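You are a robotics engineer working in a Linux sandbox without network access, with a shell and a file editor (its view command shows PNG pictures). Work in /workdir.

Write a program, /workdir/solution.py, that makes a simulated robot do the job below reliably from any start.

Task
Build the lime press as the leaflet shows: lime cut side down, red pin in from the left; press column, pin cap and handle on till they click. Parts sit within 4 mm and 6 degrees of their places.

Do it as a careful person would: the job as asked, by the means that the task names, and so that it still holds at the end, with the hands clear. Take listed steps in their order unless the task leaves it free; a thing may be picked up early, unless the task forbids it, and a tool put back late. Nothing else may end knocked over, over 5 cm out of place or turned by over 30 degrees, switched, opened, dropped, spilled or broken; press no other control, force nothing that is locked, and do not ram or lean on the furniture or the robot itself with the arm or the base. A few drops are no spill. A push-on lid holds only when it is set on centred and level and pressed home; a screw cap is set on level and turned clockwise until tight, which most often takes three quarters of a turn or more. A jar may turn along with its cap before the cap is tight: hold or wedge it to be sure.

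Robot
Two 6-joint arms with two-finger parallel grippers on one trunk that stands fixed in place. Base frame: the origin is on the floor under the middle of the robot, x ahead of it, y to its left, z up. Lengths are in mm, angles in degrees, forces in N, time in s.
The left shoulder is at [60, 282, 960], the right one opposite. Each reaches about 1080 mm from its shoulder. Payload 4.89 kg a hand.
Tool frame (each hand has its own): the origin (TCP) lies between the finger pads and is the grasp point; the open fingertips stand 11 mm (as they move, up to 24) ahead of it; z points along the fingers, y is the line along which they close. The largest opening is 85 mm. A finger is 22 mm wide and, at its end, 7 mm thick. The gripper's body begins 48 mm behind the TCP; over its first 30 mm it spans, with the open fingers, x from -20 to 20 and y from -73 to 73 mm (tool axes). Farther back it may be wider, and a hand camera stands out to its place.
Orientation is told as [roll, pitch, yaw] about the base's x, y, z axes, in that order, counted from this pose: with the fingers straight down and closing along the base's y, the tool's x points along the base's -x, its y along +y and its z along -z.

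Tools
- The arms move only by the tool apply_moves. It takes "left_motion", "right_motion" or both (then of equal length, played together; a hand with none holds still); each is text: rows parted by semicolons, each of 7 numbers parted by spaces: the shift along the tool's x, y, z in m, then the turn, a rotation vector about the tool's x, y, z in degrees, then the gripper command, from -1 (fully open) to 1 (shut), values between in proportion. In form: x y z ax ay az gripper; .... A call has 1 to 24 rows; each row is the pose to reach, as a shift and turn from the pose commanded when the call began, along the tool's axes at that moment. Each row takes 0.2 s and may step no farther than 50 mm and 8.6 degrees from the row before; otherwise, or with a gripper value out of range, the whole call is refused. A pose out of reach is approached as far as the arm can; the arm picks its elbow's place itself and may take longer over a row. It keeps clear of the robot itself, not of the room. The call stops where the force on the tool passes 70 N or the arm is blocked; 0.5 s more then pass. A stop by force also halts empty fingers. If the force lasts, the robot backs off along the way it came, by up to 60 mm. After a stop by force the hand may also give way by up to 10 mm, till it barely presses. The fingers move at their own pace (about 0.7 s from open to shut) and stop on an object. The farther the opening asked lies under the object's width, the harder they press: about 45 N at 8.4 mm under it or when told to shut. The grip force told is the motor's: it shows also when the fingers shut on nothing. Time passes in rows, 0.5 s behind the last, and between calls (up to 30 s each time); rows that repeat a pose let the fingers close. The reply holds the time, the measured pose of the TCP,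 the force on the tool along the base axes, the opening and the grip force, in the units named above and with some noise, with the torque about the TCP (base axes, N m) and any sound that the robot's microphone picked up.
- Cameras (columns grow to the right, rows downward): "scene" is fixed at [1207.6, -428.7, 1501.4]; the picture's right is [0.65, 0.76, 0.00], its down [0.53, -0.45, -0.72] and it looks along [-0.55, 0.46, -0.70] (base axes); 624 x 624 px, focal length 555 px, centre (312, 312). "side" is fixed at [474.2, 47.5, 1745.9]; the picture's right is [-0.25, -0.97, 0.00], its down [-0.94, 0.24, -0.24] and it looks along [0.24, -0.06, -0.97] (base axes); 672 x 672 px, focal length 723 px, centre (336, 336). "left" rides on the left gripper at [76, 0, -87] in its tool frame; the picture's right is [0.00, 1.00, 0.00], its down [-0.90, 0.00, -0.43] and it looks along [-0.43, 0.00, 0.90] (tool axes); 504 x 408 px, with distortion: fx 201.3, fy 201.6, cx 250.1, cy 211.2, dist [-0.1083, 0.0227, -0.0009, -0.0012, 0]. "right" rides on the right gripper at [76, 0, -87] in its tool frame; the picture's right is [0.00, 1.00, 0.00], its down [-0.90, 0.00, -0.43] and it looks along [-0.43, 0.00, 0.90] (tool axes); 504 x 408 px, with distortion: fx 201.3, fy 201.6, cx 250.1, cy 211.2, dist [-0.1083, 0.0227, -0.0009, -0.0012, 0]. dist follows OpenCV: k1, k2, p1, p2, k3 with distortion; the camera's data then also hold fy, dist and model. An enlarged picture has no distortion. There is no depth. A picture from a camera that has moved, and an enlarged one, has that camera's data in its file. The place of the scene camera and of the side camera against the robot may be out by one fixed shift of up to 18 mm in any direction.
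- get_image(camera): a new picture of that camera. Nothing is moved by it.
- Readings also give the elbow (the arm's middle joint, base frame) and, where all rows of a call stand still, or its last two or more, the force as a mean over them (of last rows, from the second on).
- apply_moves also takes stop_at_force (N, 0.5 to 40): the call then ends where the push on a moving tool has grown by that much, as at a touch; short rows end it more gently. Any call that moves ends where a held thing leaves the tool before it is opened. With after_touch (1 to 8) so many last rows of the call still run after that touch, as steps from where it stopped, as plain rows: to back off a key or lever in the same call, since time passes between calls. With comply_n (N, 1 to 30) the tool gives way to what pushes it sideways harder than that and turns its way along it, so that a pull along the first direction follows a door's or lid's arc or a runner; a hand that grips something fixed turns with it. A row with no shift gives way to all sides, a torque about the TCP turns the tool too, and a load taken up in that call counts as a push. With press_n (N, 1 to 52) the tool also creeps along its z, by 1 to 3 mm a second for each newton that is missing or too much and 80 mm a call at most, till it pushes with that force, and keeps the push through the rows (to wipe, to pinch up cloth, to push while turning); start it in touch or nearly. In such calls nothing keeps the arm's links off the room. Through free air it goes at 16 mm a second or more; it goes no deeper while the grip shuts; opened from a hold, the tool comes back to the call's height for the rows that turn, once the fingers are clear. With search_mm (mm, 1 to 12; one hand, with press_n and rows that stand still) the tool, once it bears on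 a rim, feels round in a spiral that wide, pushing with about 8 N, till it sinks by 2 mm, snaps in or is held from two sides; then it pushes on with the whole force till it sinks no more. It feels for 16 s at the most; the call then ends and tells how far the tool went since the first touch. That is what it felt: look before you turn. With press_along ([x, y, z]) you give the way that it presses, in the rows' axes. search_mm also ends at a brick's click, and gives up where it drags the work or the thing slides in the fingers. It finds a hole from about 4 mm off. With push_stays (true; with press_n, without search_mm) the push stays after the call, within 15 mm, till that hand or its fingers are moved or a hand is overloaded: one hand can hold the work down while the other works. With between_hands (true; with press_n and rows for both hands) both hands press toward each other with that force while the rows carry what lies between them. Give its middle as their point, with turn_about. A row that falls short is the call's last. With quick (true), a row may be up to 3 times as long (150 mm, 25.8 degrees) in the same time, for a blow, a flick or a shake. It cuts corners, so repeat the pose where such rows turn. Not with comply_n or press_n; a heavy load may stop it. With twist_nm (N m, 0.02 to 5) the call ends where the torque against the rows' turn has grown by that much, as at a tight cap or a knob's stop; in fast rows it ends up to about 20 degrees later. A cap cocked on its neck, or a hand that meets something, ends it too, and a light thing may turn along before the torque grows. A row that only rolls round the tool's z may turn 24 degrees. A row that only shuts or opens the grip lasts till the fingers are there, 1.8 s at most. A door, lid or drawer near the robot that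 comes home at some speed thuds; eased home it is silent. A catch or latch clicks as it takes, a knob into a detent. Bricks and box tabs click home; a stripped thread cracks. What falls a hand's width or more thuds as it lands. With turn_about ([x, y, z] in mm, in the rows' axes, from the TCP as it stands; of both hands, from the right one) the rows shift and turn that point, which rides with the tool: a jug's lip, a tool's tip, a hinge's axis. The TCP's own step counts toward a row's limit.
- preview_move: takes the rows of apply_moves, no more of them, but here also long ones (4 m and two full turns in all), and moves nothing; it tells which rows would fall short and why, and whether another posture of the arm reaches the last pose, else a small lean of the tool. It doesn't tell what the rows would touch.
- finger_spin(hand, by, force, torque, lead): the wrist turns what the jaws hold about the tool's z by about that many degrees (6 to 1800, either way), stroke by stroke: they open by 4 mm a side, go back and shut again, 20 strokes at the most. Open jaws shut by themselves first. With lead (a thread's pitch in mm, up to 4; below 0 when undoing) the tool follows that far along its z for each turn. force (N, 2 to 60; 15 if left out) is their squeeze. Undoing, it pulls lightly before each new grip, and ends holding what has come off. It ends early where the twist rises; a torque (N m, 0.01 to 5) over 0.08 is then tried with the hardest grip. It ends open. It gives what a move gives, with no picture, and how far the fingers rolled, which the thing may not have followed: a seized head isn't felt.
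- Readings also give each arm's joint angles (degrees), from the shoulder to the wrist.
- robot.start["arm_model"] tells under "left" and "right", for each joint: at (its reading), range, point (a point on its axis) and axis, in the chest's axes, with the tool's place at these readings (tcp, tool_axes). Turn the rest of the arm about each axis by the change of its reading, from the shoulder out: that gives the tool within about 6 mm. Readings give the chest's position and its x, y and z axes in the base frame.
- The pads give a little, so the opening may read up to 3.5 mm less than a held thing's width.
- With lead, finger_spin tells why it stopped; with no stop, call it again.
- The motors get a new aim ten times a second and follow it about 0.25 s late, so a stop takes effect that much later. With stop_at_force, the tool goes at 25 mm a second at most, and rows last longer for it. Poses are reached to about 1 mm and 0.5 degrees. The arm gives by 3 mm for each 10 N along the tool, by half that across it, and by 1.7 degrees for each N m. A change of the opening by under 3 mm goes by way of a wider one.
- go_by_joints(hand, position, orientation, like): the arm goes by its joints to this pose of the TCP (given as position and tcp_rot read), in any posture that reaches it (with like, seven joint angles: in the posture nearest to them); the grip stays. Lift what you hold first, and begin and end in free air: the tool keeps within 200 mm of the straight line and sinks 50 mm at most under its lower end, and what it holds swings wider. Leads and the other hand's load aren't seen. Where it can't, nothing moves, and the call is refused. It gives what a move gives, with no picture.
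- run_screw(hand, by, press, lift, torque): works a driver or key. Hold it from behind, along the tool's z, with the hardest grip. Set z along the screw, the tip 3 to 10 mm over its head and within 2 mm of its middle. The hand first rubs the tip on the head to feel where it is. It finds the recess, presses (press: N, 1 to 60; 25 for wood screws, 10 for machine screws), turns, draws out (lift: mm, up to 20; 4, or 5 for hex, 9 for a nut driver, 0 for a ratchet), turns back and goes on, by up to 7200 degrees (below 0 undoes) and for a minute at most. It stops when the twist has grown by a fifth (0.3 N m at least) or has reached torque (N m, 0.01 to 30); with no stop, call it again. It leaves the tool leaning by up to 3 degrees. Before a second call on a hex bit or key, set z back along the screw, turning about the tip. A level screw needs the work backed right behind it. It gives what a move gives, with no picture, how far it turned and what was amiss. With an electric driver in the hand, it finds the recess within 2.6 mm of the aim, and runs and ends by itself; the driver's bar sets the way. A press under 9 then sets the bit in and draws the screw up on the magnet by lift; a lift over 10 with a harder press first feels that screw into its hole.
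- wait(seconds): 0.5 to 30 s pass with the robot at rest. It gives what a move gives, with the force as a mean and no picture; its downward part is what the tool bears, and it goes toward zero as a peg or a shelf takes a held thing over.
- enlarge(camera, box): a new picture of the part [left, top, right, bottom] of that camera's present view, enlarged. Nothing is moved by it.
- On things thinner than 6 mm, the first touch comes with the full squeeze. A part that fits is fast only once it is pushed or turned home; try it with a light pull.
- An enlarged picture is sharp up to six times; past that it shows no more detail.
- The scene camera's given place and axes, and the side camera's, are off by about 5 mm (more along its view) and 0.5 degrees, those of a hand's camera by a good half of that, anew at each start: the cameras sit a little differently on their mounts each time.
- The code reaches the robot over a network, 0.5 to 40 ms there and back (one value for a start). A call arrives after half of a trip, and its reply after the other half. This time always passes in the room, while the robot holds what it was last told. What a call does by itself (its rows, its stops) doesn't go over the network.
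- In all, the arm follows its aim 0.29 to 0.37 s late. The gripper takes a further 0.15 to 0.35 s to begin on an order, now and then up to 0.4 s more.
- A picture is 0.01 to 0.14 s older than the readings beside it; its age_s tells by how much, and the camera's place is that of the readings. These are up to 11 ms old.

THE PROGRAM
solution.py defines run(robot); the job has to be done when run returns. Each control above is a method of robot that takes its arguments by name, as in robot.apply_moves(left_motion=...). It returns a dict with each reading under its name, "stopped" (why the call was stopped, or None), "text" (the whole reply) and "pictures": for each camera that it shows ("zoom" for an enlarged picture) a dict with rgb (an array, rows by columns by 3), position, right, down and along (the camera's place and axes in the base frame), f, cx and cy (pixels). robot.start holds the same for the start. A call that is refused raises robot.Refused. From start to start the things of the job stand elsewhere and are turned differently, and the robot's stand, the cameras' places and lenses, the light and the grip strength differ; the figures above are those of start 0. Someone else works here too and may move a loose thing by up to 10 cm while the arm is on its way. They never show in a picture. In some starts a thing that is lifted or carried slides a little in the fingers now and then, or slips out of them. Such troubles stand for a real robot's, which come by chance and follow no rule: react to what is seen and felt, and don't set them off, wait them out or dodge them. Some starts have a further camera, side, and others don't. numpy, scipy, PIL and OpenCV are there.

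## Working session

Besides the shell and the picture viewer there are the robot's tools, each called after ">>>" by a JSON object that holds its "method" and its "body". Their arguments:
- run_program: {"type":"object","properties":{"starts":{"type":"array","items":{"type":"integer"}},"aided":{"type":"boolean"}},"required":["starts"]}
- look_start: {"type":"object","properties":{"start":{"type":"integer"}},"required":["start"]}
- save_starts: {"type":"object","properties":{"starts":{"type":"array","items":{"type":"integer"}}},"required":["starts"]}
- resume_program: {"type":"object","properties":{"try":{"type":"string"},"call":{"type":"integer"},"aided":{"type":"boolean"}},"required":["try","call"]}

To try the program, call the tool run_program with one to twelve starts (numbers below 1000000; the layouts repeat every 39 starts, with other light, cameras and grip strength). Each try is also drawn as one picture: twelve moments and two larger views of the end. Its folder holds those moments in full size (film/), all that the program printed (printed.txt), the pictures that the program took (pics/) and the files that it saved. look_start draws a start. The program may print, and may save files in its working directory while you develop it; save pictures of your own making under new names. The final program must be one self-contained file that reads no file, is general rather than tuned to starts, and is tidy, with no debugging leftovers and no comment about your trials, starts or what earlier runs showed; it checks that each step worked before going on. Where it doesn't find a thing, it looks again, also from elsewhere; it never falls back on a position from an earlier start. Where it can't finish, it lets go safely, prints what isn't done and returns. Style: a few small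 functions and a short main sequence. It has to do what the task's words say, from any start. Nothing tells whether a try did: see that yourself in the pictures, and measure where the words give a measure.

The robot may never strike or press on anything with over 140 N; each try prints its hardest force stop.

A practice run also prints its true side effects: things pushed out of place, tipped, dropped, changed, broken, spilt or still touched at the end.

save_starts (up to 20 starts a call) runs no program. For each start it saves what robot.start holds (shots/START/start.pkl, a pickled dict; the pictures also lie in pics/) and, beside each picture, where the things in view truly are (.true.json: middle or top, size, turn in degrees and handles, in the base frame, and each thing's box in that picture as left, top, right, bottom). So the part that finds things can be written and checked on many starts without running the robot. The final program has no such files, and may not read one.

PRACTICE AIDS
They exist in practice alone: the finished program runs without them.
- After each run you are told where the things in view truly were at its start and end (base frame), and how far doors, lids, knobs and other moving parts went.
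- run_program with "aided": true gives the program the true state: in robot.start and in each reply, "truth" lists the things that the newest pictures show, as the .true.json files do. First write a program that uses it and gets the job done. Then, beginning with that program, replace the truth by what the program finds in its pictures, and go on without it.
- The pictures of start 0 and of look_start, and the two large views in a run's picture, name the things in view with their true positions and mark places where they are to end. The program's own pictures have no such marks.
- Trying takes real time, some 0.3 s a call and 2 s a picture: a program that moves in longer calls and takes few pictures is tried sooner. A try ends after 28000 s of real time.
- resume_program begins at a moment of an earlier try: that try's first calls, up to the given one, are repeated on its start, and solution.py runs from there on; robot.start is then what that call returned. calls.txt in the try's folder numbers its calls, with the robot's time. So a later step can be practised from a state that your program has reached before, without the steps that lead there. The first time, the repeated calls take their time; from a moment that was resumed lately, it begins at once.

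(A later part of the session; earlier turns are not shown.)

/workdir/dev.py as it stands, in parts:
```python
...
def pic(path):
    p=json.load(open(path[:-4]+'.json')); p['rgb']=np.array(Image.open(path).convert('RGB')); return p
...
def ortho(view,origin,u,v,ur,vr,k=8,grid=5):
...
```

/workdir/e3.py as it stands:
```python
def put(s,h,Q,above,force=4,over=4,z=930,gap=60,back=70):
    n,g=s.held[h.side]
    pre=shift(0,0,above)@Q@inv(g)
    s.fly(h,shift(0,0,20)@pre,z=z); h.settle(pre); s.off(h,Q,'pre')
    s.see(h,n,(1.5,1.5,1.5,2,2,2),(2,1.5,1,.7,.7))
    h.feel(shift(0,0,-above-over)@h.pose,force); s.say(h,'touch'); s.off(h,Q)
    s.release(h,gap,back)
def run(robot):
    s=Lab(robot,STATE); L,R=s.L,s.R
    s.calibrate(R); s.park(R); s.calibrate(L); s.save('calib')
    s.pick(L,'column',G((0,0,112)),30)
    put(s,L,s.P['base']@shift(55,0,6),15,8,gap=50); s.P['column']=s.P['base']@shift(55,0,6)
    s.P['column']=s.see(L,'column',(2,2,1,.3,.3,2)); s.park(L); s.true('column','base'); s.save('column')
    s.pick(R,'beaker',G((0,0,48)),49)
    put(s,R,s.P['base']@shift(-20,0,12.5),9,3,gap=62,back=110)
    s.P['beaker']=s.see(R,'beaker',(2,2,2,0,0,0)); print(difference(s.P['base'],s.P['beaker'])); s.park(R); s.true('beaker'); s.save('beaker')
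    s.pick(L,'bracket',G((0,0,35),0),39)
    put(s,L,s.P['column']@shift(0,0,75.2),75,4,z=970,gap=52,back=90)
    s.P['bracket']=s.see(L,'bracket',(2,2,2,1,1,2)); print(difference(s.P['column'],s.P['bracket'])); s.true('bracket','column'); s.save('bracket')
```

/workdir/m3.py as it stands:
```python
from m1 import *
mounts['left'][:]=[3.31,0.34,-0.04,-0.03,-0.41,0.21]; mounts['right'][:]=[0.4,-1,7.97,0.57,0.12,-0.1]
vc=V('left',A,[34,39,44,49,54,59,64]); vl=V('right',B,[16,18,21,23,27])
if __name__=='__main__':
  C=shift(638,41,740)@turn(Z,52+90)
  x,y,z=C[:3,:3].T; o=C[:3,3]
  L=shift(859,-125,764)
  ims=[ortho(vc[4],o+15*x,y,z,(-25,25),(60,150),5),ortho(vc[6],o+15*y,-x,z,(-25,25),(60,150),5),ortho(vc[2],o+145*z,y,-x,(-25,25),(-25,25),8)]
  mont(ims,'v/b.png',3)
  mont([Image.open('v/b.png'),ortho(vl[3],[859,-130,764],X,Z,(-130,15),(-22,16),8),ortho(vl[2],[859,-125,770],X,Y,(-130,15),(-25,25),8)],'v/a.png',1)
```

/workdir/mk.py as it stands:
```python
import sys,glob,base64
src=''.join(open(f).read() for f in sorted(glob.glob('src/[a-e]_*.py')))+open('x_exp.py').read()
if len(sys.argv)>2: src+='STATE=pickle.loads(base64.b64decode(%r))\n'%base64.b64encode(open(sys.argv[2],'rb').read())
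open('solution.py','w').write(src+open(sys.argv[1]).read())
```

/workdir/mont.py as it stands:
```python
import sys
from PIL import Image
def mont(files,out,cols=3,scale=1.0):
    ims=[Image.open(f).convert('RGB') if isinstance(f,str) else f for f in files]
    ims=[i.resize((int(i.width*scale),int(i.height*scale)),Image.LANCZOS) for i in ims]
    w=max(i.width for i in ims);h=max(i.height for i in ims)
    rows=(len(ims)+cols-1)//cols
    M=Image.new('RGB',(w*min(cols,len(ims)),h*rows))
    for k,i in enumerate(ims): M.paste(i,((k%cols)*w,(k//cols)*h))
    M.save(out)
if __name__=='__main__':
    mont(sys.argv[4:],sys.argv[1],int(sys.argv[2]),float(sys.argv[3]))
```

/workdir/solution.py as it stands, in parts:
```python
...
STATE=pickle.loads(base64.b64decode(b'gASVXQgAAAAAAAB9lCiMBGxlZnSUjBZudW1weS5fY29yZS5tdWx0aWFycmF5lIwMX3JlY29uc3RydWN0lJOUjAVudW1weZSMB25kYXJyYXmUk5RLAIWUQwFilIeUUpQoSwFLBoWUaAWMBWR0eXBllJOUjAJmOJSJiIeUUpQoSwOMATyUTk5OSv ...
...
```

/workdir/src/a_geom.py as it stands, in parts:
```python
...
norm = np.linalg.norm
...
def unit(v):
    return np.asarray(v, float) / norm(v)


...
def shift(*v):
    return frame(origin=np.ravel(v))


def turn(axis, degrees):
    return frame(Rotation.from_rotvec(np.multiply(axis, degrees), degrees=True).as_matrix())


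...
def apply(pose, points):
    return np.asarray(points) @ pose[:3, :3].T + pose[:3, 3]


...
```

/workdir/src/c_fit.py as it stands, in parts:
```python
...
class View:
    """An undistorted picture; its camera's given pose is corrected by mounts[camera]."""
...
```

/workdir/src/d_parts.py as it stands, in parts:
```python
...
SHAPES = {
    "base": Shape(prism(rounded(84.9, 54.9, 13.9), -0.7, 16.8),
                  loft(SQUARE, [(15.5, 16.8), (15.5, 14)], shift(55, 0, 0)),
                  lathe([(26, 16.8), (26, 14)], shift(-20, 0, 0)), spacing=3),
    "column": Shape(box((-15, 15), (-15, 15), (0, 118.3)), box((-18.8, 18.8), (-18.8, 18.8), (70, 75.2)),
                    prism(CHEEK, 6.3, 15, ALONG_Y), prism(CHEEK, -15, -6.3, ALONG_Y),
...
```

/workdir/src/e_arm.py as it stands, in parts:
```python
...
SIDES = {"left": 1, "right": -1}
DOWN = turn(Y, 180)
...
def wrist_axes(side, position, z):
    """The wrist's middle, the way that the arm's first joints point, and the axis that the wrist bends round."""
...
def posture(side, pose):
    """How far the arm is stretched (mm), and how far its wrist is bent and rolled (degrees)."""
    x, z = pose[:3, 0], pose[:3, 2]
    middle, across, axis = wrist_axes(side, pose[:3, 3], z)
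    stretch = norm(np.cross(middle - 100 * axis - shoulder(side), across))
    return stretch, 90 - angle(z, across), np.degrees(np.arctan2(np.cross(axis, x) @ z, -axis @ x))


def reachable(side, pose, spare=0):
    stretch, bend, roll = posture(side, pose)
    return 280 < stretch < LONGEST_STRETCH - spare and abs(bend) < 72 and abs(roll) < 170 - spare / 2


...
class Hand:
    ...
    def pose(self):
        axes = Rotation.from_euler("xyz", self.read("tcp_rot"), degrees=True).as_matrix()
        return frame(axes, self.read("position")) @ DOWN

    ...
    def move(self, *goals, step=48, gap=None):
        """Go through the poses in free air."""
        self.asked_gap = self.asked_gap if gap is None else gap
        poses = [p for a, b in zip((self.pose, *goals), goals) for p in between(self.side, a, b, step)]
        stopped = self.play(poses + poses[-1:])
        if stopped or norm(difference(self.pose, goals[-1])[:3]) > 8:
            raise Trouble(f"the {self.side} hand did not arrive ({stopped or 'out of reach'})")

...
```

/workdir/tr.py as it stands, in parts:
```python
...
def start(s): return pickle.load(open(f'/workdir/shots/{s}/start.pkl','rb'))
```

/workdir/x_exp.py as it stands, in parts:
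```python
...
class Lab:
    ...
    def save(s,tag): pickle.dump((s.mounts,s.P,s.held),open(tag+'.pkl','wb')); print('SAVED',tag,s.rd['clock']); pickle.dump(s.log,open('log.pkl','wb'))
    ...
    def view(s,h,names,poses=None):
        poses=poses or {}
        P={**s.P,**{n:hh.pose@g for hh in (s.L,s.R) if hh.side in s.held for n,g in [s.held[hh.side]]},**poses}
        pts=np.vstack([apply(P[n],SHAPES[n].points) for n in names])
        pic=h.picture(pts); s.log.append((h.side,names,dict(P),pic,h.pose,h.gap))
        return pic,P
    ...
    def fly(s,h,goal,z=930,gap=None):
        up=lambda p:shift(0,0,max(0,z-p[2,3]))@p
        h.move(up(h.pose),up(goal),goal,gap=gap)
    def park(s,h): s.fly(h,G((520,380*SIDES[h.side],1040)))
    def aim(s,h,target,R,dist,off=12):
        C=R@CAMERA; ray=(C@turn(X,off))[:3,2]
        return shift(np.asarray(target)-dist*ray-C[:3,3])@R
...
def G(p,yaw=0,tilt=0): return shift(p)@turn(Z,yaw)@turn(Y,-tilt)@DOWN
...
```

View /workdir/v/m.png

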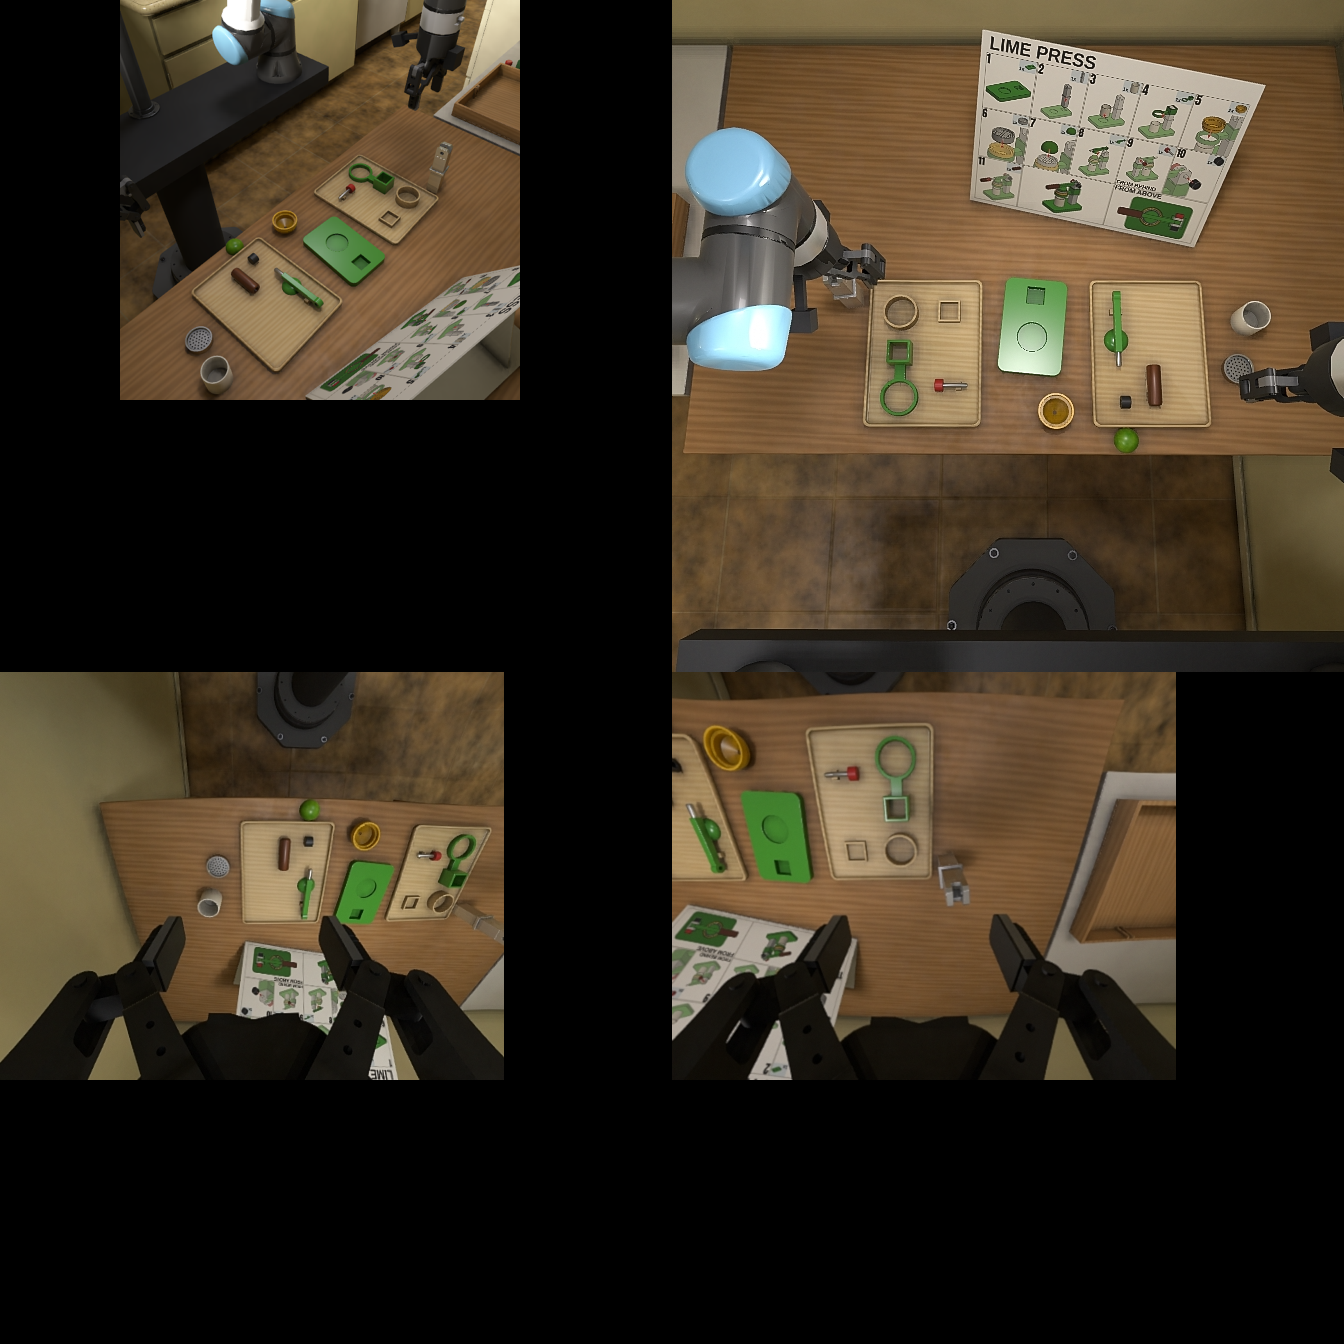

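```bash
cd /workdir && cat > e2.py <<'E'
def run(robot):
    s=Lab(robot,STATE); print(robot.start['text'])
    for cam,b in (('scene',[0,0,624,624]),('side',[336,0,672,336]),('side',[336,336,672,672])): robot.enlarge(camera=cam,box=b)
E
python3 mk.py e2.py s38.pkl; cat > t3.py <<'E'
from dev import *; from tr import *
ims=[]
for s in (38,22,30):
    p=start(s)['pictures']['side']; v=View('s',p,{'s':np.zeros(6)})
    ims.append(ortho(v,(0,0,740),-Y,X,(-750,800),(350,1350),k=.45,grid=50))
mont(ims,'v/m.png',2)
E
python3 t3.py
```

```text
(no output)
```

>>> {"method": "resume_program", "body": {"try": "011_start38", "call": 11}}

```text
start 38: the program ran to its end; ended at 24 s after 3 calls; force stops 0; side effects: none; picture: runs/012_start38/film.png
truly, at the start (base frame, mm): press base middle [657.0, 21.0, 749.0], turned -95.0 degrees; juice beaker middle [668.0, -355.0, 766.0], turned -107.0 degrees; ring bracket middle [564.0, 250.0, 762.0], turned -90.0 degrees; press funnel middle [507.0, -16.0, 756.0], turned 114.0 degrees; press strainer middle [582.0, -332.0, 748.0], turned -105.0 degrees; key lime half middle [461.0, -136.0, 751.0], turned 76.0 degrees; press lever middle [651.0, -125.0, 759.0], turned -90.0 degrees; pivot pin middle [552.0, 161.0, 756.0], turned 90.0 degrees; press column middle [708.0, 338.0, 812.0], turned -83.0 degrees; pin cap middle [524.0, -135.0, 756.0], turned 92.0 degrees; lever handle middle [552.0, -185.0, 757.0], turned -90.0 degrees; left press parts tray middle [612.0, 210.0, 754.0], turned -90.0 degrees; right press parts tray middle [612.0, -180.0, 748.0], turned -90.0 degrees
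truly, at the end (base frame, mm): press base middle [657.0, 21.0, 749.0], turned -95.0 degrees; juice beaker middle [668.0, -355.0, 766.0], turned -107.0 degrees; ring bracket middle [564.0, 250.0, 762.0], turned -90.0 degrees; press funnel middle [507.0, -16.0, 756.0], turned 114.0 degrees; press strainer middle [582.0, -332.0, 748.0], turned -105.0 degrees; key lime half middle [461.0, -136.0, 751.0], turned 76.0 degrees; press lever middle [651.0, -125.0, 759.0], turned -90.0 degrees; pivot pin middle [552.0, 161.0, 756.0], turned 90.0 degrees; press column middle [708.0, 338.0, 812.0], turned -83.0 degrees; pin cap middle [524.0, -135.0, 756.0], turned 92.0 degrees; lever handle middle [552.0, -185.0, 757.0], turned -90.0 degrees; left press parts tray middle [612.0, 210.0, 754.0], turned -90.0 degrees; right press parts tray middle [612.0, -180.0, 748.0], turned -90.0 degrees
clock: 24.0
left_position: [653.0, 290.4, 1025.4]
left_tcp_rot: [-0.1, 0.1, 0.0]
left_ft_force: [-0.6, -0.4, 0.7]
left_mean force: [0.1, -0.02, -0.22]
left_wrist_torque: [0.05, 0.02, -0.03]
left_finger_gap: 85.4
left_grip_force: 0.0
left_joint angles: [-0.2, 15.4, 0.0, 89.5, 104.9, 90.0, -0.3]
left_elbow: [169.6, 413.6, 1369.1]
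right_position: [520.4, -377.5, 1039.3]
right_tcp_rot: [-0.3, 0.1, 0.3]
right_ft_force: [0.7, 0.1, -0.2]
right_mean force: [-0.13, -0.67, 0.05]
right_wrist_torque: [0.0, -0.03, 0.01]
right_finger_gap: 85.1
right_grip_force: 0.2
right_joint angles: [-11.7, -5.0, 0.0, 110.1, 105.1, 90.2, -12.0]
right_elbow: [24.5, -409.6, 1382.8]
right joints allow a turn about the tool's z of: [180.0, -160.0]
the right forearm leant on something, up to 67 N
chest position: [1.1, 1.8, 959.9]
chest axes: [[1.0, 0.0, -0.0011], [0.0, 1.0, -0.002], [0.0011, 0.002, 1.0]]
hardest press of base, trunk or arm so far: 64 N
```

View /workdir/v/m.png

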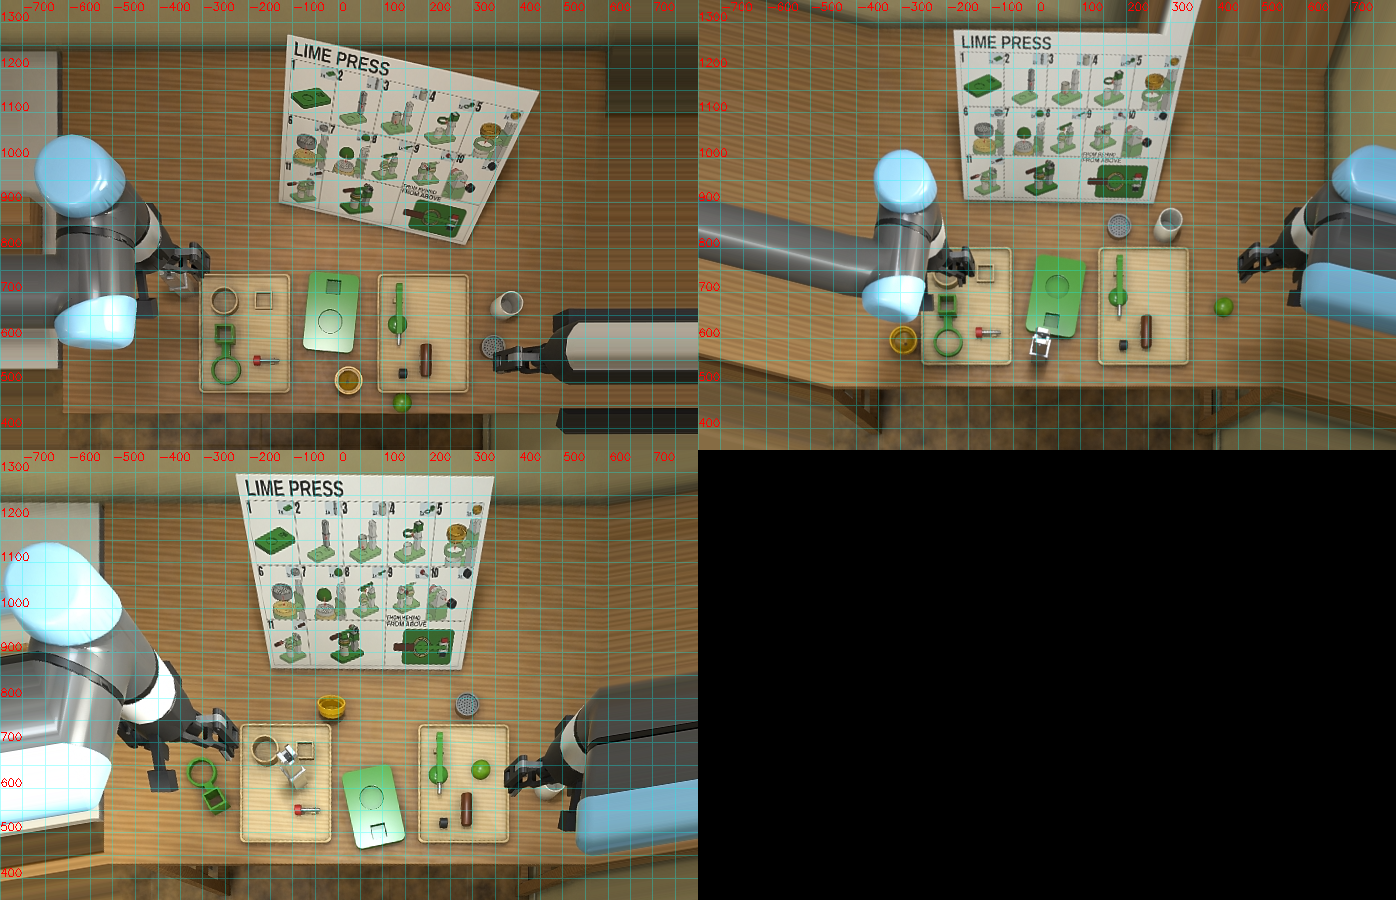

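```bash
cd /workdir && cat > e2.py <<'E'
def run(robot):
    s=Lab(robot,STATE); L=s.L
    g=shift(560,-20,1230)@turn(Z,-75)@turn(Y,-75)@turn(Z,180)@DOWN
    print(posture('left',g))
    g=shift(600,-20,1200)@turn(Z,-60)@turn(Y,-85)@turn(Z,90)@DOWN
    print(posture('left',g))
    L.move(g)
    robot.get_image(camera='left'); robot.enlarge(camera='left',box=[60,0,444,310])
E
python3 mk.py e2.py s38.pkl
```

```text
(no output)
```

>>> {"method": "resume_program", "body": {"try": "011_start38", "call": 11}}

```text
start 38: the program ran to its end; ended at 29 s after 3 calls; force stops 0; side effects: none; picture: runs/013_start38/film.png
truly, at the start (base frame, mm): press base middle [657.0, 21.0, 749.0], turned -95.0 degrees; juice beaker middle [668.0, -355.0, 766.0], turned -107.0 degrees; ring bracket middle [564.0, 250.0, 762.0], turned -90.0 degrees; press funnel middle [507.0, -16.0, 756.0], turned 114.0 degrees; press strainer middle [582.0, -332.0, 748.0], turned -105.0 degrees; key lime half middle [461.0, -136.0, 751.0], turned 76.0 degrees; press lever middle [651.0, -125.0, 759.0], turned -90.0 degrees; pivot pin middle [552.0, 161.0, 756.0], turned 90.0 degrees; press column middle [708.0, 338.0, 812.0], turned -83.0 degrees; pin cap middle [524.0, -135.0, 756.0], turned 92.0 degrees; lever handle middle [552.0, -185.0, 757.0], turned -90.0 degrees; left press parts tray middle [612.0, 210.0, 754.0], turned -90.0 degrees; right press parts tray middle [612.0, -180.0, 748.0], turned -90.0 degrees
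truly, at the end (base frame, mm): press base middle [657.0, 21.0, 749.0], turned -95.0 degrees; juice beaker middle [668.0, -355.0, 766.0], turned -107.0 degrees; ring bracket middle [564.0, 250.0, 762.0], turned -90.0 degrees; press funnel middle [507.0, -16.0, 756.0], turned 114.0 degrees; press strainer middle [582.0, -332.0, 748.0], turned -105.0 degrees; key lime half middle [461.0, -136.0, 751.0], turned 76.0 degrees; press lever middle [651.0, -125.0, 759.0], turned -90.0 degrees; pivot pin middle [552.0, 161.0, 756.0], turned 90.0 degrees; press column middle [708.0, 338.0, 812.0], turned -83.0 degrees; pin cap middle [524.0, -135.0, 756.0], turned 92.0 degrees; lever handle middle [552.0, -185.0, 757.0], turned -90.0 degrees; right press parts tray middle [612.0, -180.0, 748.0], turned -90.0 degrees
(np.float64(484.9268449416333), np.float64(-61.06062122035968), np.float64(151.01362466952142))
(np.float64(475.3562298894494), np.float64(-47.18216442622128), np.float64(84.58205100388646))
```

```bash
cd /workdir && python3 mont.py v/m.png 2 1.5 runs/013_start38/pics/*.png; ls runs/013_start38/pics
```

```text
018_left.json
018_left.png
019_zoom.json
019_zoom.png
```

View /workdir/v/m.png

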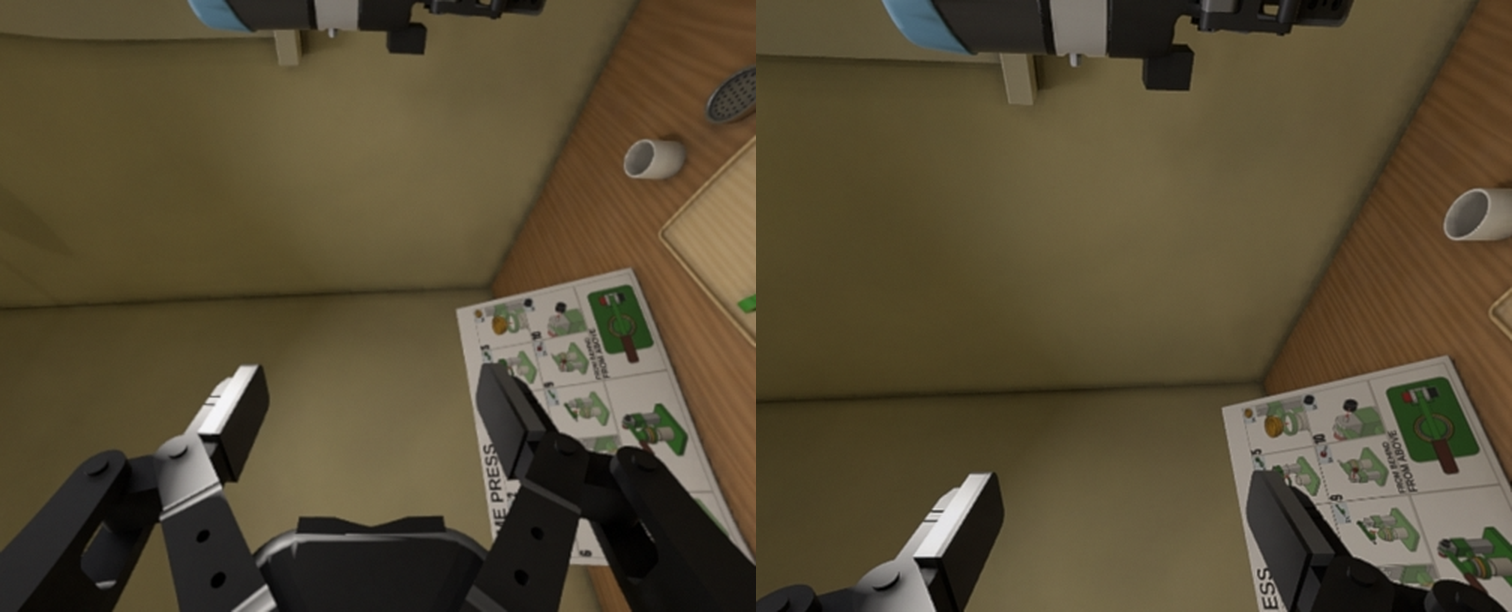

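```bash
cd /workdir && cat > e2.py <<'E'
def run(robot):
    s=Lab(robot,STATE); L=s.L; R=s.R
    R.move(G((520,-250,1040)),G((600,-200,950),0,30))
    for p,yaw,tl,sp in(((760,-120,1330),-75,80,-90),((760,-100,1120),-75,95,-90)):
        g=shift(p)@turn(Z,yaw)@turn(Y,-tl)@turn(Z,sp)@DOWN
        print(posture('left',g))
        L.move(shift(0,200,60)@L.pose,g)
        robot.enlarge(camera='left',box=[60,0,444,310])
E
python3 mk.py e2.py s38.pkl
```

```text
(no output)
```

>>> {"method": "resume_program", "body": {"try": "011_start38", "call": 11}}

```text
start 38: the program ran to its end; ended at 38 s after 6 calls; force stops 0; side effects: none; picture: runs/014_start38/film.png
truly, at the start (base frame, mm): press base middle [657.0, 21.0, 749.0], turned -95.0 degrees; juice beaker middle [668.0, -355.0, 766.0], turned -107.0 degrees; ring bracket middle [564.0, 250.0, 762.0], turned -90.0 degrees; press funnel middle [507.0, -16.0, 756.0], turned 114.0 degrees; press strainer middle [582.0, -332.0, 748.0], turned -105.0 degrees; key lime half middle [461.0, -136.0, 751.0], turned 76.0 degrees; press lever middle [651.0, -125.0, 759.0], turned -90.0 degrees; pivot pin middle [552.0, 161.0, 756.0], turned 90.0 degrees; press column middle [708.0, 338.0, 812.0], turned -83.0 degrees; pin cap middle [524.0, -135.0, 756.0], turned 92.0 degrees; lever handle middle [552.0, -185.0, 757.0], turned -90.0 degrees; left press parts tray middle [612.0, 210.0, 754.0], turned -90.0 degrees; right press parts tray middle [612.0, -180.0, 748.0], turned -90.0 degrees
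truly, at the end (base frame, mm): press base middle [657.0, 21.0, 749.0], turned -95.0 degrees; juice beaker middle [668.0, -355.0, 766.0], turned -107.0 degrees; ring bracket middle [564.0, 250.0, 762.0], turned -90.0 degrees; press funnel middle [507.0, -16.0, 756.0], turned 114.0 degrees; press strainer middle [582.0, -332.0, 748.0], turned -105.0 degrees; key lime half middle [461.0, -136.0, 751.0], turned 76.0 degrees; press lever middle [651.0, -125.0, 759.0], turned -90.0 degrees; pivot pin middle [552.0, 161.0, 756.0], turned 90.0 degrees; press column middle [708.0, 338.0, 812.0], turned -83.0 degrees; pin cap middle [524.0, -135.0, 756.0], turned 92.0 degrees; lever handle middle [552.0, -185.0, 757.0], turned -90.0 degrees; right press parts tray middle [612.0, -180.0, 748.0], turned -90.0 degrees; lime press leaflet middle [947.0, -90.0, 873.0], turned -103.0 degrees
(np.float64(735.576547762441), np.float64(-58.54580170555181), np.float64(-106.75360169955832))
(np.float64(705.6468376753805), np.float64(-61.42463569532899), np.float64(-80.75654285025064))
```

```bash
cd /workdir && python3 mont.py v/m.png 2 1.5 runs/014_start38/pics/*.png; ls runs/014_start38/pics
```

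```text
021_zoom.json
021_zoom.png
024_zoom.json
024_zoom.png
```

View /workdir/v/m.png

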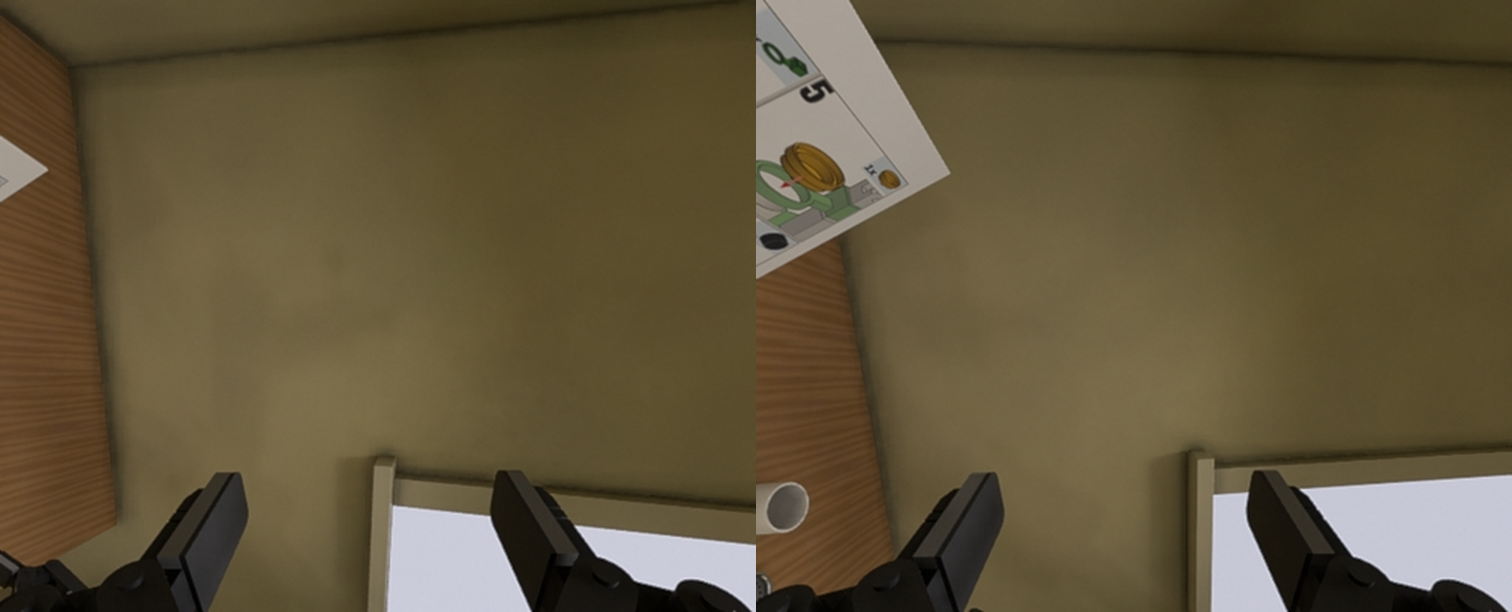

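```bash
cd /workdir && cat > t3.py <<'E'
from dev import *
V=[View('l',pic(f),{'l':np.zeros(6)}) for f in ('runs/014_start38/pics/021_zoom.png','runs/014_start38/pics/024_zoom.png','runs/013_start38/pics/019_zoom.png')]
def ray(v,u): return v.pose[:3,3],unit(v.pose[:3,:3]@np.r_[(np.array(u)/1.5-v.centre)/v.f,1])
def tri(*rs):
    A=sum(np.eye(3)-np.outer(d,d) for o,d in rs); b=sum((np.eye(3)-np.outer(d,d))@o for o,d in rs); p=np.linalg.solve(A,b); return p,[round(norm(np.cross(p-o,d)),1) for o,d in rs]
def pl(r,ax,c): o,d=r; return o+d*(c-o[ax])/d[ax]
print('table',pl(ray(V[0],(72,68)),2,740),pl(ray(V[0],(117,523)),2,740))
print('sill front bottom',tri(ray(V[0],(375,461)),ray(V[1],(1199-756,460)),ray(V[2],(1034-756,104))))
print('sill front top',tri(ray(V[0],(394,460)),ray(V[1],(1214-756,459)),ray(V[2],(1010-756,104))))
E
python3 t3.py
```

```text
table [1235.13 -578.58  740.  ] [ 439.67 -579.4   740.  ]
sill front bottom (array([ 631.05, -548.35, 1273.37]), [np.float64(5.6), np.float64(3.1), np.float64(2.8)])
sill front top (array([ 632.24, -553.63, 1302.64]), [np.float64(6.7), np.float64(4.8), np.float64(2.7)])
```

```bash
cd /workdir && sed -i "s/G((520,380\*SIDES\[h.side\],1040))/G((390,{'left':380,'right':-285}[h.side],1100))/" x_exp.py && sed -i "s/s.pick(R,'beaker',G((0,0,48)),49)/s.pick(R,'beaker',turn(Z,17)@G((0,0,46),-60,12),49)/" e3.py && python3 mk.py e3.py s38.pkl
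```

```text
(no output)
```

>>> {"method": "run_program", "body": {"starts": [38], "aided": true}}

```text
start 38: the program ran to its end; ended at 135 s after 87 calls; force stops 0; side effects: none; picture: runs/015_start38/film.png
truly, at the start (base frame, mm): press base middle [657.0, 21.0, 749.0], turned -95.0 degrees; juice beaker middle [668.0, -355.0, 766.0], turned -107.0 degrees; ring bracket middle [564.0, 250.0, 762.0], turned -90.0 degrees; press funnel middle [507.0, -16.0, 756.0], turned 114.0 degrees; press strainer middle [582.0, -332.0, 748.0], turned -105.0 degrees; key lime half middle [461.0, -136.0, 751.0], turned 76.0 degrees; press lever middle [651.0, -125.0, 759.0], turned -90.0 degrees; pivot pin middle [552.0, 161.0, 756.0], turned 90.0 degrees; press column middle [708.0, 338.0, 812.0], turned -83.0 degrees; pin cap middle [524.0, -135.0, 756.0], turned 92.0 degrees; lever handle middle [552.0, -185.0, 757.0], turned -90.0 degrees; left press parts tray middle [612.0, 210.0, 754.0], turned -90.0 degrees; right press parts tray middle [612.0, -180.0, 748.0], turned -90.0 degrees
truly, at the end (base frame, mm): press base middle [657.0, 21.0, 749.0], turned -95.0 degrees; juice beaker middle [637.0, 23.0, 778.0], turned -94.0 degrees; ring bracket middle [665.0, 20.0, 856.0], turned -96.0 degrees; press funnel middle [507.0, -16.0, 756.0], turned 114.0 degrees; press strainer middle [582.0, -332.0, 748.0], turned -105.0 degrees; key lime half middle [461.0, -136.0, 751.0], turned 76.0 degrees; press lever middle [651.0, -125.0, 759.0], turned -90.0 degrees; pivot pin middle [552.0, 161.0, 756.0], turned 90.0 degrees; press column middle [712.0, 16.0, 818.0], turned -95.0 degrees; pin cap middle [524.0, -135.0, 756.0],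 turned 92.0 degrees; lever handle middle [552.0, -185.0, 757.0], turned -90.0 degrees; lime press leaflet middle [947.0, -90.0, 873.0], turned -103.0 degrees; left press parts tray middle [612.0, 210.0, 754.0], turned -90.0 degrees; right press parts tray middle [612.0, -180.0, 748.0], turned -90.0 degrees
 row 7 (left hand): the force on the tool changed by as much as was asked; the c ['heard: snap']
  off  [-0.08 -0.43 -0.16 -0.2  -0.   -0.1 ]
  see column [-0.63  0.36 -0.69 -0.08  0.18  0.07] 0.52
  TRUE press column [712.0, 16.0, 818.0] -95.0 0 [746.0, 891.0]
  TRUE press base [657.0, 21.0, 749.0] -95.0 0 [740.0, 758.0]
SAVED column 72.3
  see beaker [-1.81  0.7   0.82 -0.   -0.   -1.6 ] 0.52
at r t 84.0 [665.6, -354.0, 786.6] [-0.1, -11.9, -61.3] F [0.0, 0.2, 0.2] T [0.0, 0.01, -0.04] gap 65.4 0.1  []
  held vs plan [ 0.24 -0.22  0.23  0.   -0.14 -0.28]
shut r t 86.4 [665.6, -354.0, 786.7] [-0.1, -11.9, -61.3] F [-0.4, 0.3, 0.0] T [-0.03, 0.01, 0.03] gap 49.2 28.5  []
lift r t 87.9 [665.7, -353.8, 838.1] [-0.1, -11.9, -61.3] F [0.1, -0.6, 0.4] T [-0.01, 0.02, 0.0] gap 49.2 28.1  []
  see beaker [ 0.94 -1.   -1.25 -0.03 -0.09  0.62] 0.58
  off pre [ 0.25 -0.56  8.71 -0.21 -0.08 -0.26]
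  see beaker [ 0.69 -0.64 -1.01  0.1  -0.14  0.65] 0.62
touch r t 97.5 [637.3, 23.6, 803.5] [-0.2, -12.0, -48.5] F [-0.7, 0.8, -0.2] T [0.0, 0.05, -0.02] gap 49.2 28.3 stopped in row 3 (right hand): the force on the tool changed by as much as was asked; the  []
  off  [-0.13 -0.24  5.81 -0.14 -0.01 -0.26]
  see beaker [-2.06  0.28 -3.54  0.    0.   -0.  ] 0.68
[-22.2    0.04  14.77  -0.14  -0.01  -0.26]
  TRUE juice beaker [637.0, 23.0, 778.0] -94.0 0 [752.0, 804.0]
SAVED beaker 104.7
  see bracket [-0.48  0.51 -0.2  -0.   -0.   -0.11] 0.55
at l t 116.9 [606.5, 251.3, 779.0] [-0.1, 0.1, 0.0] F [1.1, 0.5, 0.5] T [-0.02, -0.02, 0.01] gap 54.9 0.1  []
  held vs plan [ 0.58  0.    0.8   0.1  -0.1  -0.12]
shut l t 118.6 [606.6, 251.3, 779.8] [-0.2, 0.1, 0.0] F [-0.3, 0.5, 2.6] T [-0.06, 0.0, -0.03] gap 39.2 29.1  []
lift l t 120.1 [606.0, 250.3, 829.9] [-0.1, 0.0, 0.0] F [0.1, -0.1, -0.7] T [0.01, 0.01, 0.02] gap 39.2 29.0  []
  see bracket [-0.12  0.55 -0.69 -0.24 -0.13  0.39] 0.63
  off pre [-0.71  0.29 74.46 -0.02  0.12  0.47]
  see bracket [-0.02  1.04  1.11  0.32 -2.27  0.63] 0.36
touch l t 130.0 [710.9, 16.3, 923.6] [-0.3, 0.4, -5.0] F [0.0, -1.3, -1.5] T [-0.04, -0.05, -0.01] gap 39.2 28.8 stopped in row 4 (left hand): the force on the tool changed by as much as was asked; the c []
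  off  [-0.79 -0.78 69.46 -0.12  0.12  0.37]
  see bracket [-1.04  0.06 -0.17  1.    1.3  -0.74] 0.13
[ -1.84  -0.73 144.5    0.88   1.42  -0.37]
  TRUE ring bracket [665.0, 20.0, 856.0] -96.0 49 [798.0, 915.0]
  TRUE press column [712.0, 16.0, 818.0] -95.0 0 [746.0, 891.0]
SAVED bracket 133.4
```

```bash
cd /workdir && head -14 runs/015_start38/printed.txt | cut -c1-220; awk '{printf "%s:%s ",$1,$2}' runs/015_start38/calls.txt; cat m1.py m4.py
cat > e4.py <<'E'
def run(robot):
    s=Lab(robot,STATE); L,R=s.L,s.R
    s.park(L)
    for h,names in ((R,('beaker','strainer','lime','lever','handle','cap')),(L,('funnel','pin','bracket','column'))):
        for n in names:
            sh=SHAPES[n]; c=apply(s.P[n],(sh.points.min(0)+sh.points.max(0))/2); sg=SIDES[h.side]
            d=230 if n in('column','bracket','lever') else 190
            V=((-60,15),(-60,50),(0,10),(30,0),(130,0),(-130,10)) if n in('beaker','strainer') else ((0,0),(0,45),(-80*sg,35),(70*sg,20),(130*sg,0))
            for yaw,tilt in V:
                g=s.aim(h,c,G((0,0,0),yaw,tilt),d)
                m,ac,ax=wrist_axes(h.side,g[:3,3],g[:3,2]); w1=m-100*ax-ac*(-sg)*127
                if not reachable(h.side,g) or w1[1]<-465 or m[1]<-470 or g[2,3]<(925 if n in('column',) else 835): print('skip',n,yaw,tilt,w1,g[:3,3]); continue
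                s.fly(h,g,z=930 if h is L else 870); s.view(h,[n])
        s.park(h)
    s.save('views')
E
python3 mk.py e4.py runs/015_start38/calib.pkl
```

```text
calib right [-1.18 -2.44 -2.21 -0.4  -0.08  0.1 ] [-0.29 -0.53 -0.82 -0.   -0.   -0.46] [np.float64(0.59), np.float64(0.68), np.float64(0.71), np.float64(0.58), np.float64(0.64)]
calib left [ 1.61 -0.96  1.46 -0.41 -0.02  0.45] [ 0.7   1.11  0.24 -0.   -0.   -0.09] [np.float64(0.55), np.float64(0.7), np.float64(0.69), np.float64(0.58), np.float64(0.7)]
SAVED calib 38.4
  see column [ 0.64  0.06 -0.44 -0.   -0.    0.14] 0.47
at l t 52.6 [708.6, 337.7, 852.2] [0.2, -0.3, 7.4] F [-0.9, 0.2, 0.2] T [0.01, -0.01, -0.02] gap 46.7 0.1  []
  held vs plan [-0.5   0.   -0.64 -0.2   0.3  -0.26]
shut l t 54.8 [708.6, 337.6, 852.3] [0.2, -0.3, 7.4] F [-0.2, 0.2, -0.7] T [-0.01, 0.04, 0.0] gap 31.0 28.4  []
lift l t 56.3 [708.8, 338.5, 901.8] [0.2, -0.3, 7.4] F [0.0, -0.3, -3.2] T [0.0, 0.0, 0.0] gap 31.0 28.6  []
  see column [-0.21  0.29  0.98  0.05 -0.4  -0.1 ] 0.45
  off pre [-0.28 -0.33 14.74 -0.2   0.1  -0.1 ]
  see column [-0.11  0.32  1.05  0.04 -0.4   0.2 ] 0.55
touch l t 64.9 [712.0, 15.8, 857.9] [0.0, -0.3, -5.4] F [-1.5, -2.1, -2.5] T [-0.01, -0.14, -0.01] gap 30.3 28.0 stopped in row 7 (left hand): the force on the tool changed by as much as was asked; the c ['heard: snap']
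  off  [-0.08 -0.43 -0.16 -0.2  -0.   -0.1 ]
  see column [-0.63  0.36 -0.69 -0.08  0.18  0.07] 0.52
1:4.0 2:4.0 3:7.6 4:7.6 5:9.7 6:9.8 7:13.5 8:13.6 9:15.9 10:15.9 11:23.1 12:26.6 13:26.6 14:30.1 15:30.2 16:32.3 17:32.3 18:36.0 19:36.1 20:38.4 21:38.5 22:44.6 23:44.7 24:46.8 25:48.3 26:49.4 27:50.5 28:51.5 29:52.6 30:54.8 31:56.3 32:56.3 33:59.6 34:60.9 35:62.0 36:62.0 37:64.9 38:66.3 39:68.0 40:68.1 41:72.3 42:73.3 43:76.5 44:76.5 45:78.1 46:79.6 47:80.7 48:81.8 49:82.9 50:84.0 51:86.4 52:87.9 53:87.9 54:91.6 55:92.9 56:94.0 57:95.1 58:96.2 59:96.2 60:97.5 61:99.0 62:101.1 63:101.1 64:104.7 65:105.7 66:109.2 67:109.2 68:111.1 69:112.5 70:113.6 71:114.7 72:115.8 73:116.9 74:118.6 75:120.1 76:120.2 77:123.5 78:124.8 79:125.9 80:127.0 81:128.1 82:128.1 83:130.0 84:131.5 85:133.4 86:133.4 87:135.1 from dev import *
from scipy.optimize import least_squares
A='runs/006_start0/pics/%03d_zoom.png';B='runs/007_start0/pics/%03d_zoom.png'
mounts={'left':np.zeros(6),'right':np.zeros(6)}
V=lambda c,f,l:[View(c,pic(f%i),mounts) for i in l]
def measure(make,dims,pose,views,free,calibrate=(),reaches=(3,2,1.5,1,.7,.7,.5,.5),fix=(),verbose=True):
    keys=[k for k in dims if k not in fix]
    for reach in reaches:
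        s=Shape(*make(**dims)); 
        Js=[];r=[];w=[]
        ds={}
        for k in keys:
            s2=Shape(*make(**{**dims,k:dims[k]+1e-5}))
            ds[k]=(s2.points-s.points)/1e-5 if s2.points.shape==s.points.shape else 0*s.points
        from scipy.spatial import cKDTree
        tree=cKDTree(s.points)
        for v in views:
            miss,wt,bp,bm=edge_equations(v,s,pose,reach)
            idx=tree.query(v.outline(s,pose)[0])[1]
            Js.append(np.hstack([bp]+[bm*(v.camera==c) for c in calibrate]+[(ds[k][idx]*bp[:,:3]).sum(1)[:,None] for k in keys])); r.append(miss); w.append(wt/.36)
        J=np.vstack(Js);r=np.concatenate(r);w=np.concatenate(w)
        prior=1/np.r_[np.maximum(free,1e-3),np.tile(MOUNT_SPREAD,len(calibrate)),np.full(len(keys),1.)]**2
        off=np.concatenate([np.zeros(6)]+[mounts[c] for c in calibrate]+[np.zeros(len(keys))])
        st=np.linalg.solve(np.diag(prior)+J.T*w@J,J.T@(w*r)-prior*off)
        pose=pose@nudge(st[:6])
        for i,c in enumerate(calibrate,1): mounts[c]+=st[6*i:6*i+6]
        for k,d in zip(keys,st[6+6*len(calibrate):]): dims[k]+=d
    s=Shape(*make(**dims))
    print(make.__name__,show(pose),{k:round(float(v),2) for k,v in dims.items()},'rms %.2f'%np.sqrt((w*r*r).sum()/w.sum()),[round(float(agreement(s,pose,[v])),2) for v in views])
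    return s,pose
def base(hx,hy,r,top,sx,sh,rx,rr):
    return [prism(rounded(hx,hy,r),-top,0),loft(SQUARE,[(sh,0),(sh,-3)],shift(sx,0,0)),lathe([(rr,0),(rr,-3)],shift(rx,0,0))]
vb=V('left',A,[5,10,14,19,24,29])+V('right',B,[66,69,71])
if __name__=='__main__':
    d=dict(hx=85.01,hy=55.01,r=14.01,top=17.5,sx=55.01,sh=15.9,rx=-15.01,rr=26.01)
    pose=shift(803,11,757.5)@turn(Z,-11)
    s=Shape(*base(**d)); pose=fit(s,pose,vb,[10,10,5,0,0,5],reaches=(8,6,4,3,2),calibrate=('left','right'))
    s,pose=measure(base,d,pose,vb,[5,5,5,0,0,5],('left','right'))
    print(mounts); pickle.dump(mounts,open('mounts0.pkl','wb'))
    for v in vb: print(difference(pose,fit(s,pose,[v],[5,5,5,0,0,5])))
    mont([draw(v,[(s,pose)],crop=15) for v in (vb[0],vb[4])],'v/a.png',2)
from m3 import *
import sys
def column(h,c,c0,c1,top,ch,s,w1,w2,p,hz,hr,seam):
    cheek=[(-h,-seam),(-h,-top+ch),(-h+ch,-top),(h-ch,-top),(h,-top+ch),(h,-seam)]
    ck=np.array(cheek)-[0,-130]
    return [box((-h,h),(-h,h),(0,seam)),box((-c,c),(-c,c),(c0,c1)),prism(ck,s,h,shift(0,0,130)@ALONG_Y),prism(ck,-h,-s,shift(0,0,130)@ALONG_Y),
      box((p,h),(-s,s),(seam,w1)),box((-h,-p),(-s,s),(seam,w2)),lathe([(hr,-h),(hr,h)],shift(0,0,hz)@ALONG_Y)]
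def bracket(o,i,top,rx,ro,ri,rh,aw,ah):
    return [loft(SQUARE,[(i,0),(o,0),(o,top),(i,top),(i,0)]),lathe([(ri,0),(ro,0),(ro,rh),(ri,rh),(ri,0)],shift(rx,0,0)),box((rx+ro-2,-o),(-aw,aw),(0,ah))]
def pin(hr,hl,r,l,ch):
    return [lathe([(0,-l),(r-ch,-l),(r,-l+ch),(r,0),(hr,0),(hr,hl),(0,hl)],ALONG_Y)]
def funnel(ro,ri,top,cb,br,st,bi,c0,c1):
    return [lathe([(0,0),(6,0),(br,c0),(br,cb),(ro,cb),(ro,top),(ri,top),(ri,st),(bi,st),(bi,c1),(3,1)])]
def lever(er,hr,w,b0,b1,n0,bx,sl,sr,dx,dr,dh,dz):
    return [lathe([(hr,-w),(er,-w),(er,w),(hr,w),(hr,-w)],ALONG_Y),box((bx,-20.1),(-w,w),(b0,b1)),box((-20.1,-7.1),(-w,w),(n0,b1)),
      lathe([(0,sl),(sr-1.5,sl),(sr,sl+1.5),(sr,bx)],ALONG_X),lathe(dome(dr,dh,-90),shift(dx,0,dz))]
def cap(r,l,hr):
    return [lathe([(0,-l),(r-1,-l),(r,-l+1),(r,0),(hr,0),(4,-2),(4,-9),(0,-9)],ALONG_Y)]
def handle(r,l,er,ch,hr):
    return [lathe([(0,-l),(er,-l),(r,-l+ch),(r,-ch),(er,0),(hr,0),(5,-2),(5,-20),(0,-20)],ALONG_X)]
def beaker(ro,ri,h,rb):
    return [lathe([(0,0),(rb,0),(ro,h),(ri,h),(ri,3),(0,3)])]
def strainer(ro,ri,h,r2,fl):
    return [lathe([(0,0),(ro,0),(ro,h),(ri,h),(r2,h-1.5),(r2,fl),(0,fl)])]
def lime(r,h):
    return [lathe([(0,0)]+dome(r,h))]
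e=.013
D=lambda **k:{a:b+e for a,b in k.items()}
F=[3,3,0,0,0,3]
out=[]
def go(make,d,pose,views,free=F,show_=(0,),**k):
    s,p=measure(make,d,pose,views,free,**k)
    for i in show_: out.append(draw(views[i],[(s,p)],k=1))
    return s,p
go(column,D(h=15,c=19,c0=70,c1=75.5,top=145,ch=5,s=6.2,w1=128.5,w2=128.5,p=10.3,hz=133,hr=4.4,seam=118.5),shift(638,41,740)@turn(Z,142),vc,show_=(0,4),reaches=(1.5,1,1,.7,.7,.5,.5))
go(bracket,D(o=19.5,i=15.5,top=34,rx=-75,ro=31.5,ri=25.5,rh=10,aw=9,ah=10),shift(732,260,745)@turn(Z,188)@shift(43.5,0,0),V('left',A,[69,74,79,84,89]),show_=(2,))
go(pin,D(hr=11,hl=14,r=4,l=42,ch=1.5),shift(702,175,756),V('left',A,[93,98,103])+V('left',B,[2]),show_=(3,))
go(funnel,D(ro=29,ri=25.8,top=32,cb=20,br=24.5,st=24,bi=22,c0=9,c1=11),shift(952,211,740),V('left',B,[5,7,10,12]),[3,3,0,2,2,0],show_=(1,3))
go(lever,D(er=10,hr=4.3,w=5.7,b0=-7,b1=7,n0=-3,bx=-100,sl=-124,sr=5,dx=-75,dr=21,dh=7,dz=-11),shift(857.5,-125,763),vl,[3,3,1,0,0,3],show_=(1,3),calibrate=('right',))
print(mounts)
go(cap,D(r=11,l=16,hr=5.5),shift(674,-127,756),V('right',B,[29,32,34,37]),show_=(0,))
go(handle,D(r=12,l=70,er=10,ch=3,hr=6.5),shift(737,-185,757),V('right',B,[39,42,44]),show_=(0,))
go(beaker,D(ro=24.5,ri=22,h=52,rb=24.5),shift(814,-309,740),V('right',B,[47,49,52]),[3,3,0,0,0,0],show_=(1,))
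go(strainer,D(ro=25,ri=22.5,h=16,r2=21.5,fl=10),shift(706,-361,740),V('right',B,[54,57,59]),[3,3,0,0,0,0],show_=(2,))
go(lime,D(r=21,h=22),shift(635,-40,740),V('right',B,[62,64]),[3,3,0,0,0,0],show_=(0,))
mont(out[:12],'v/a.png',4)
```

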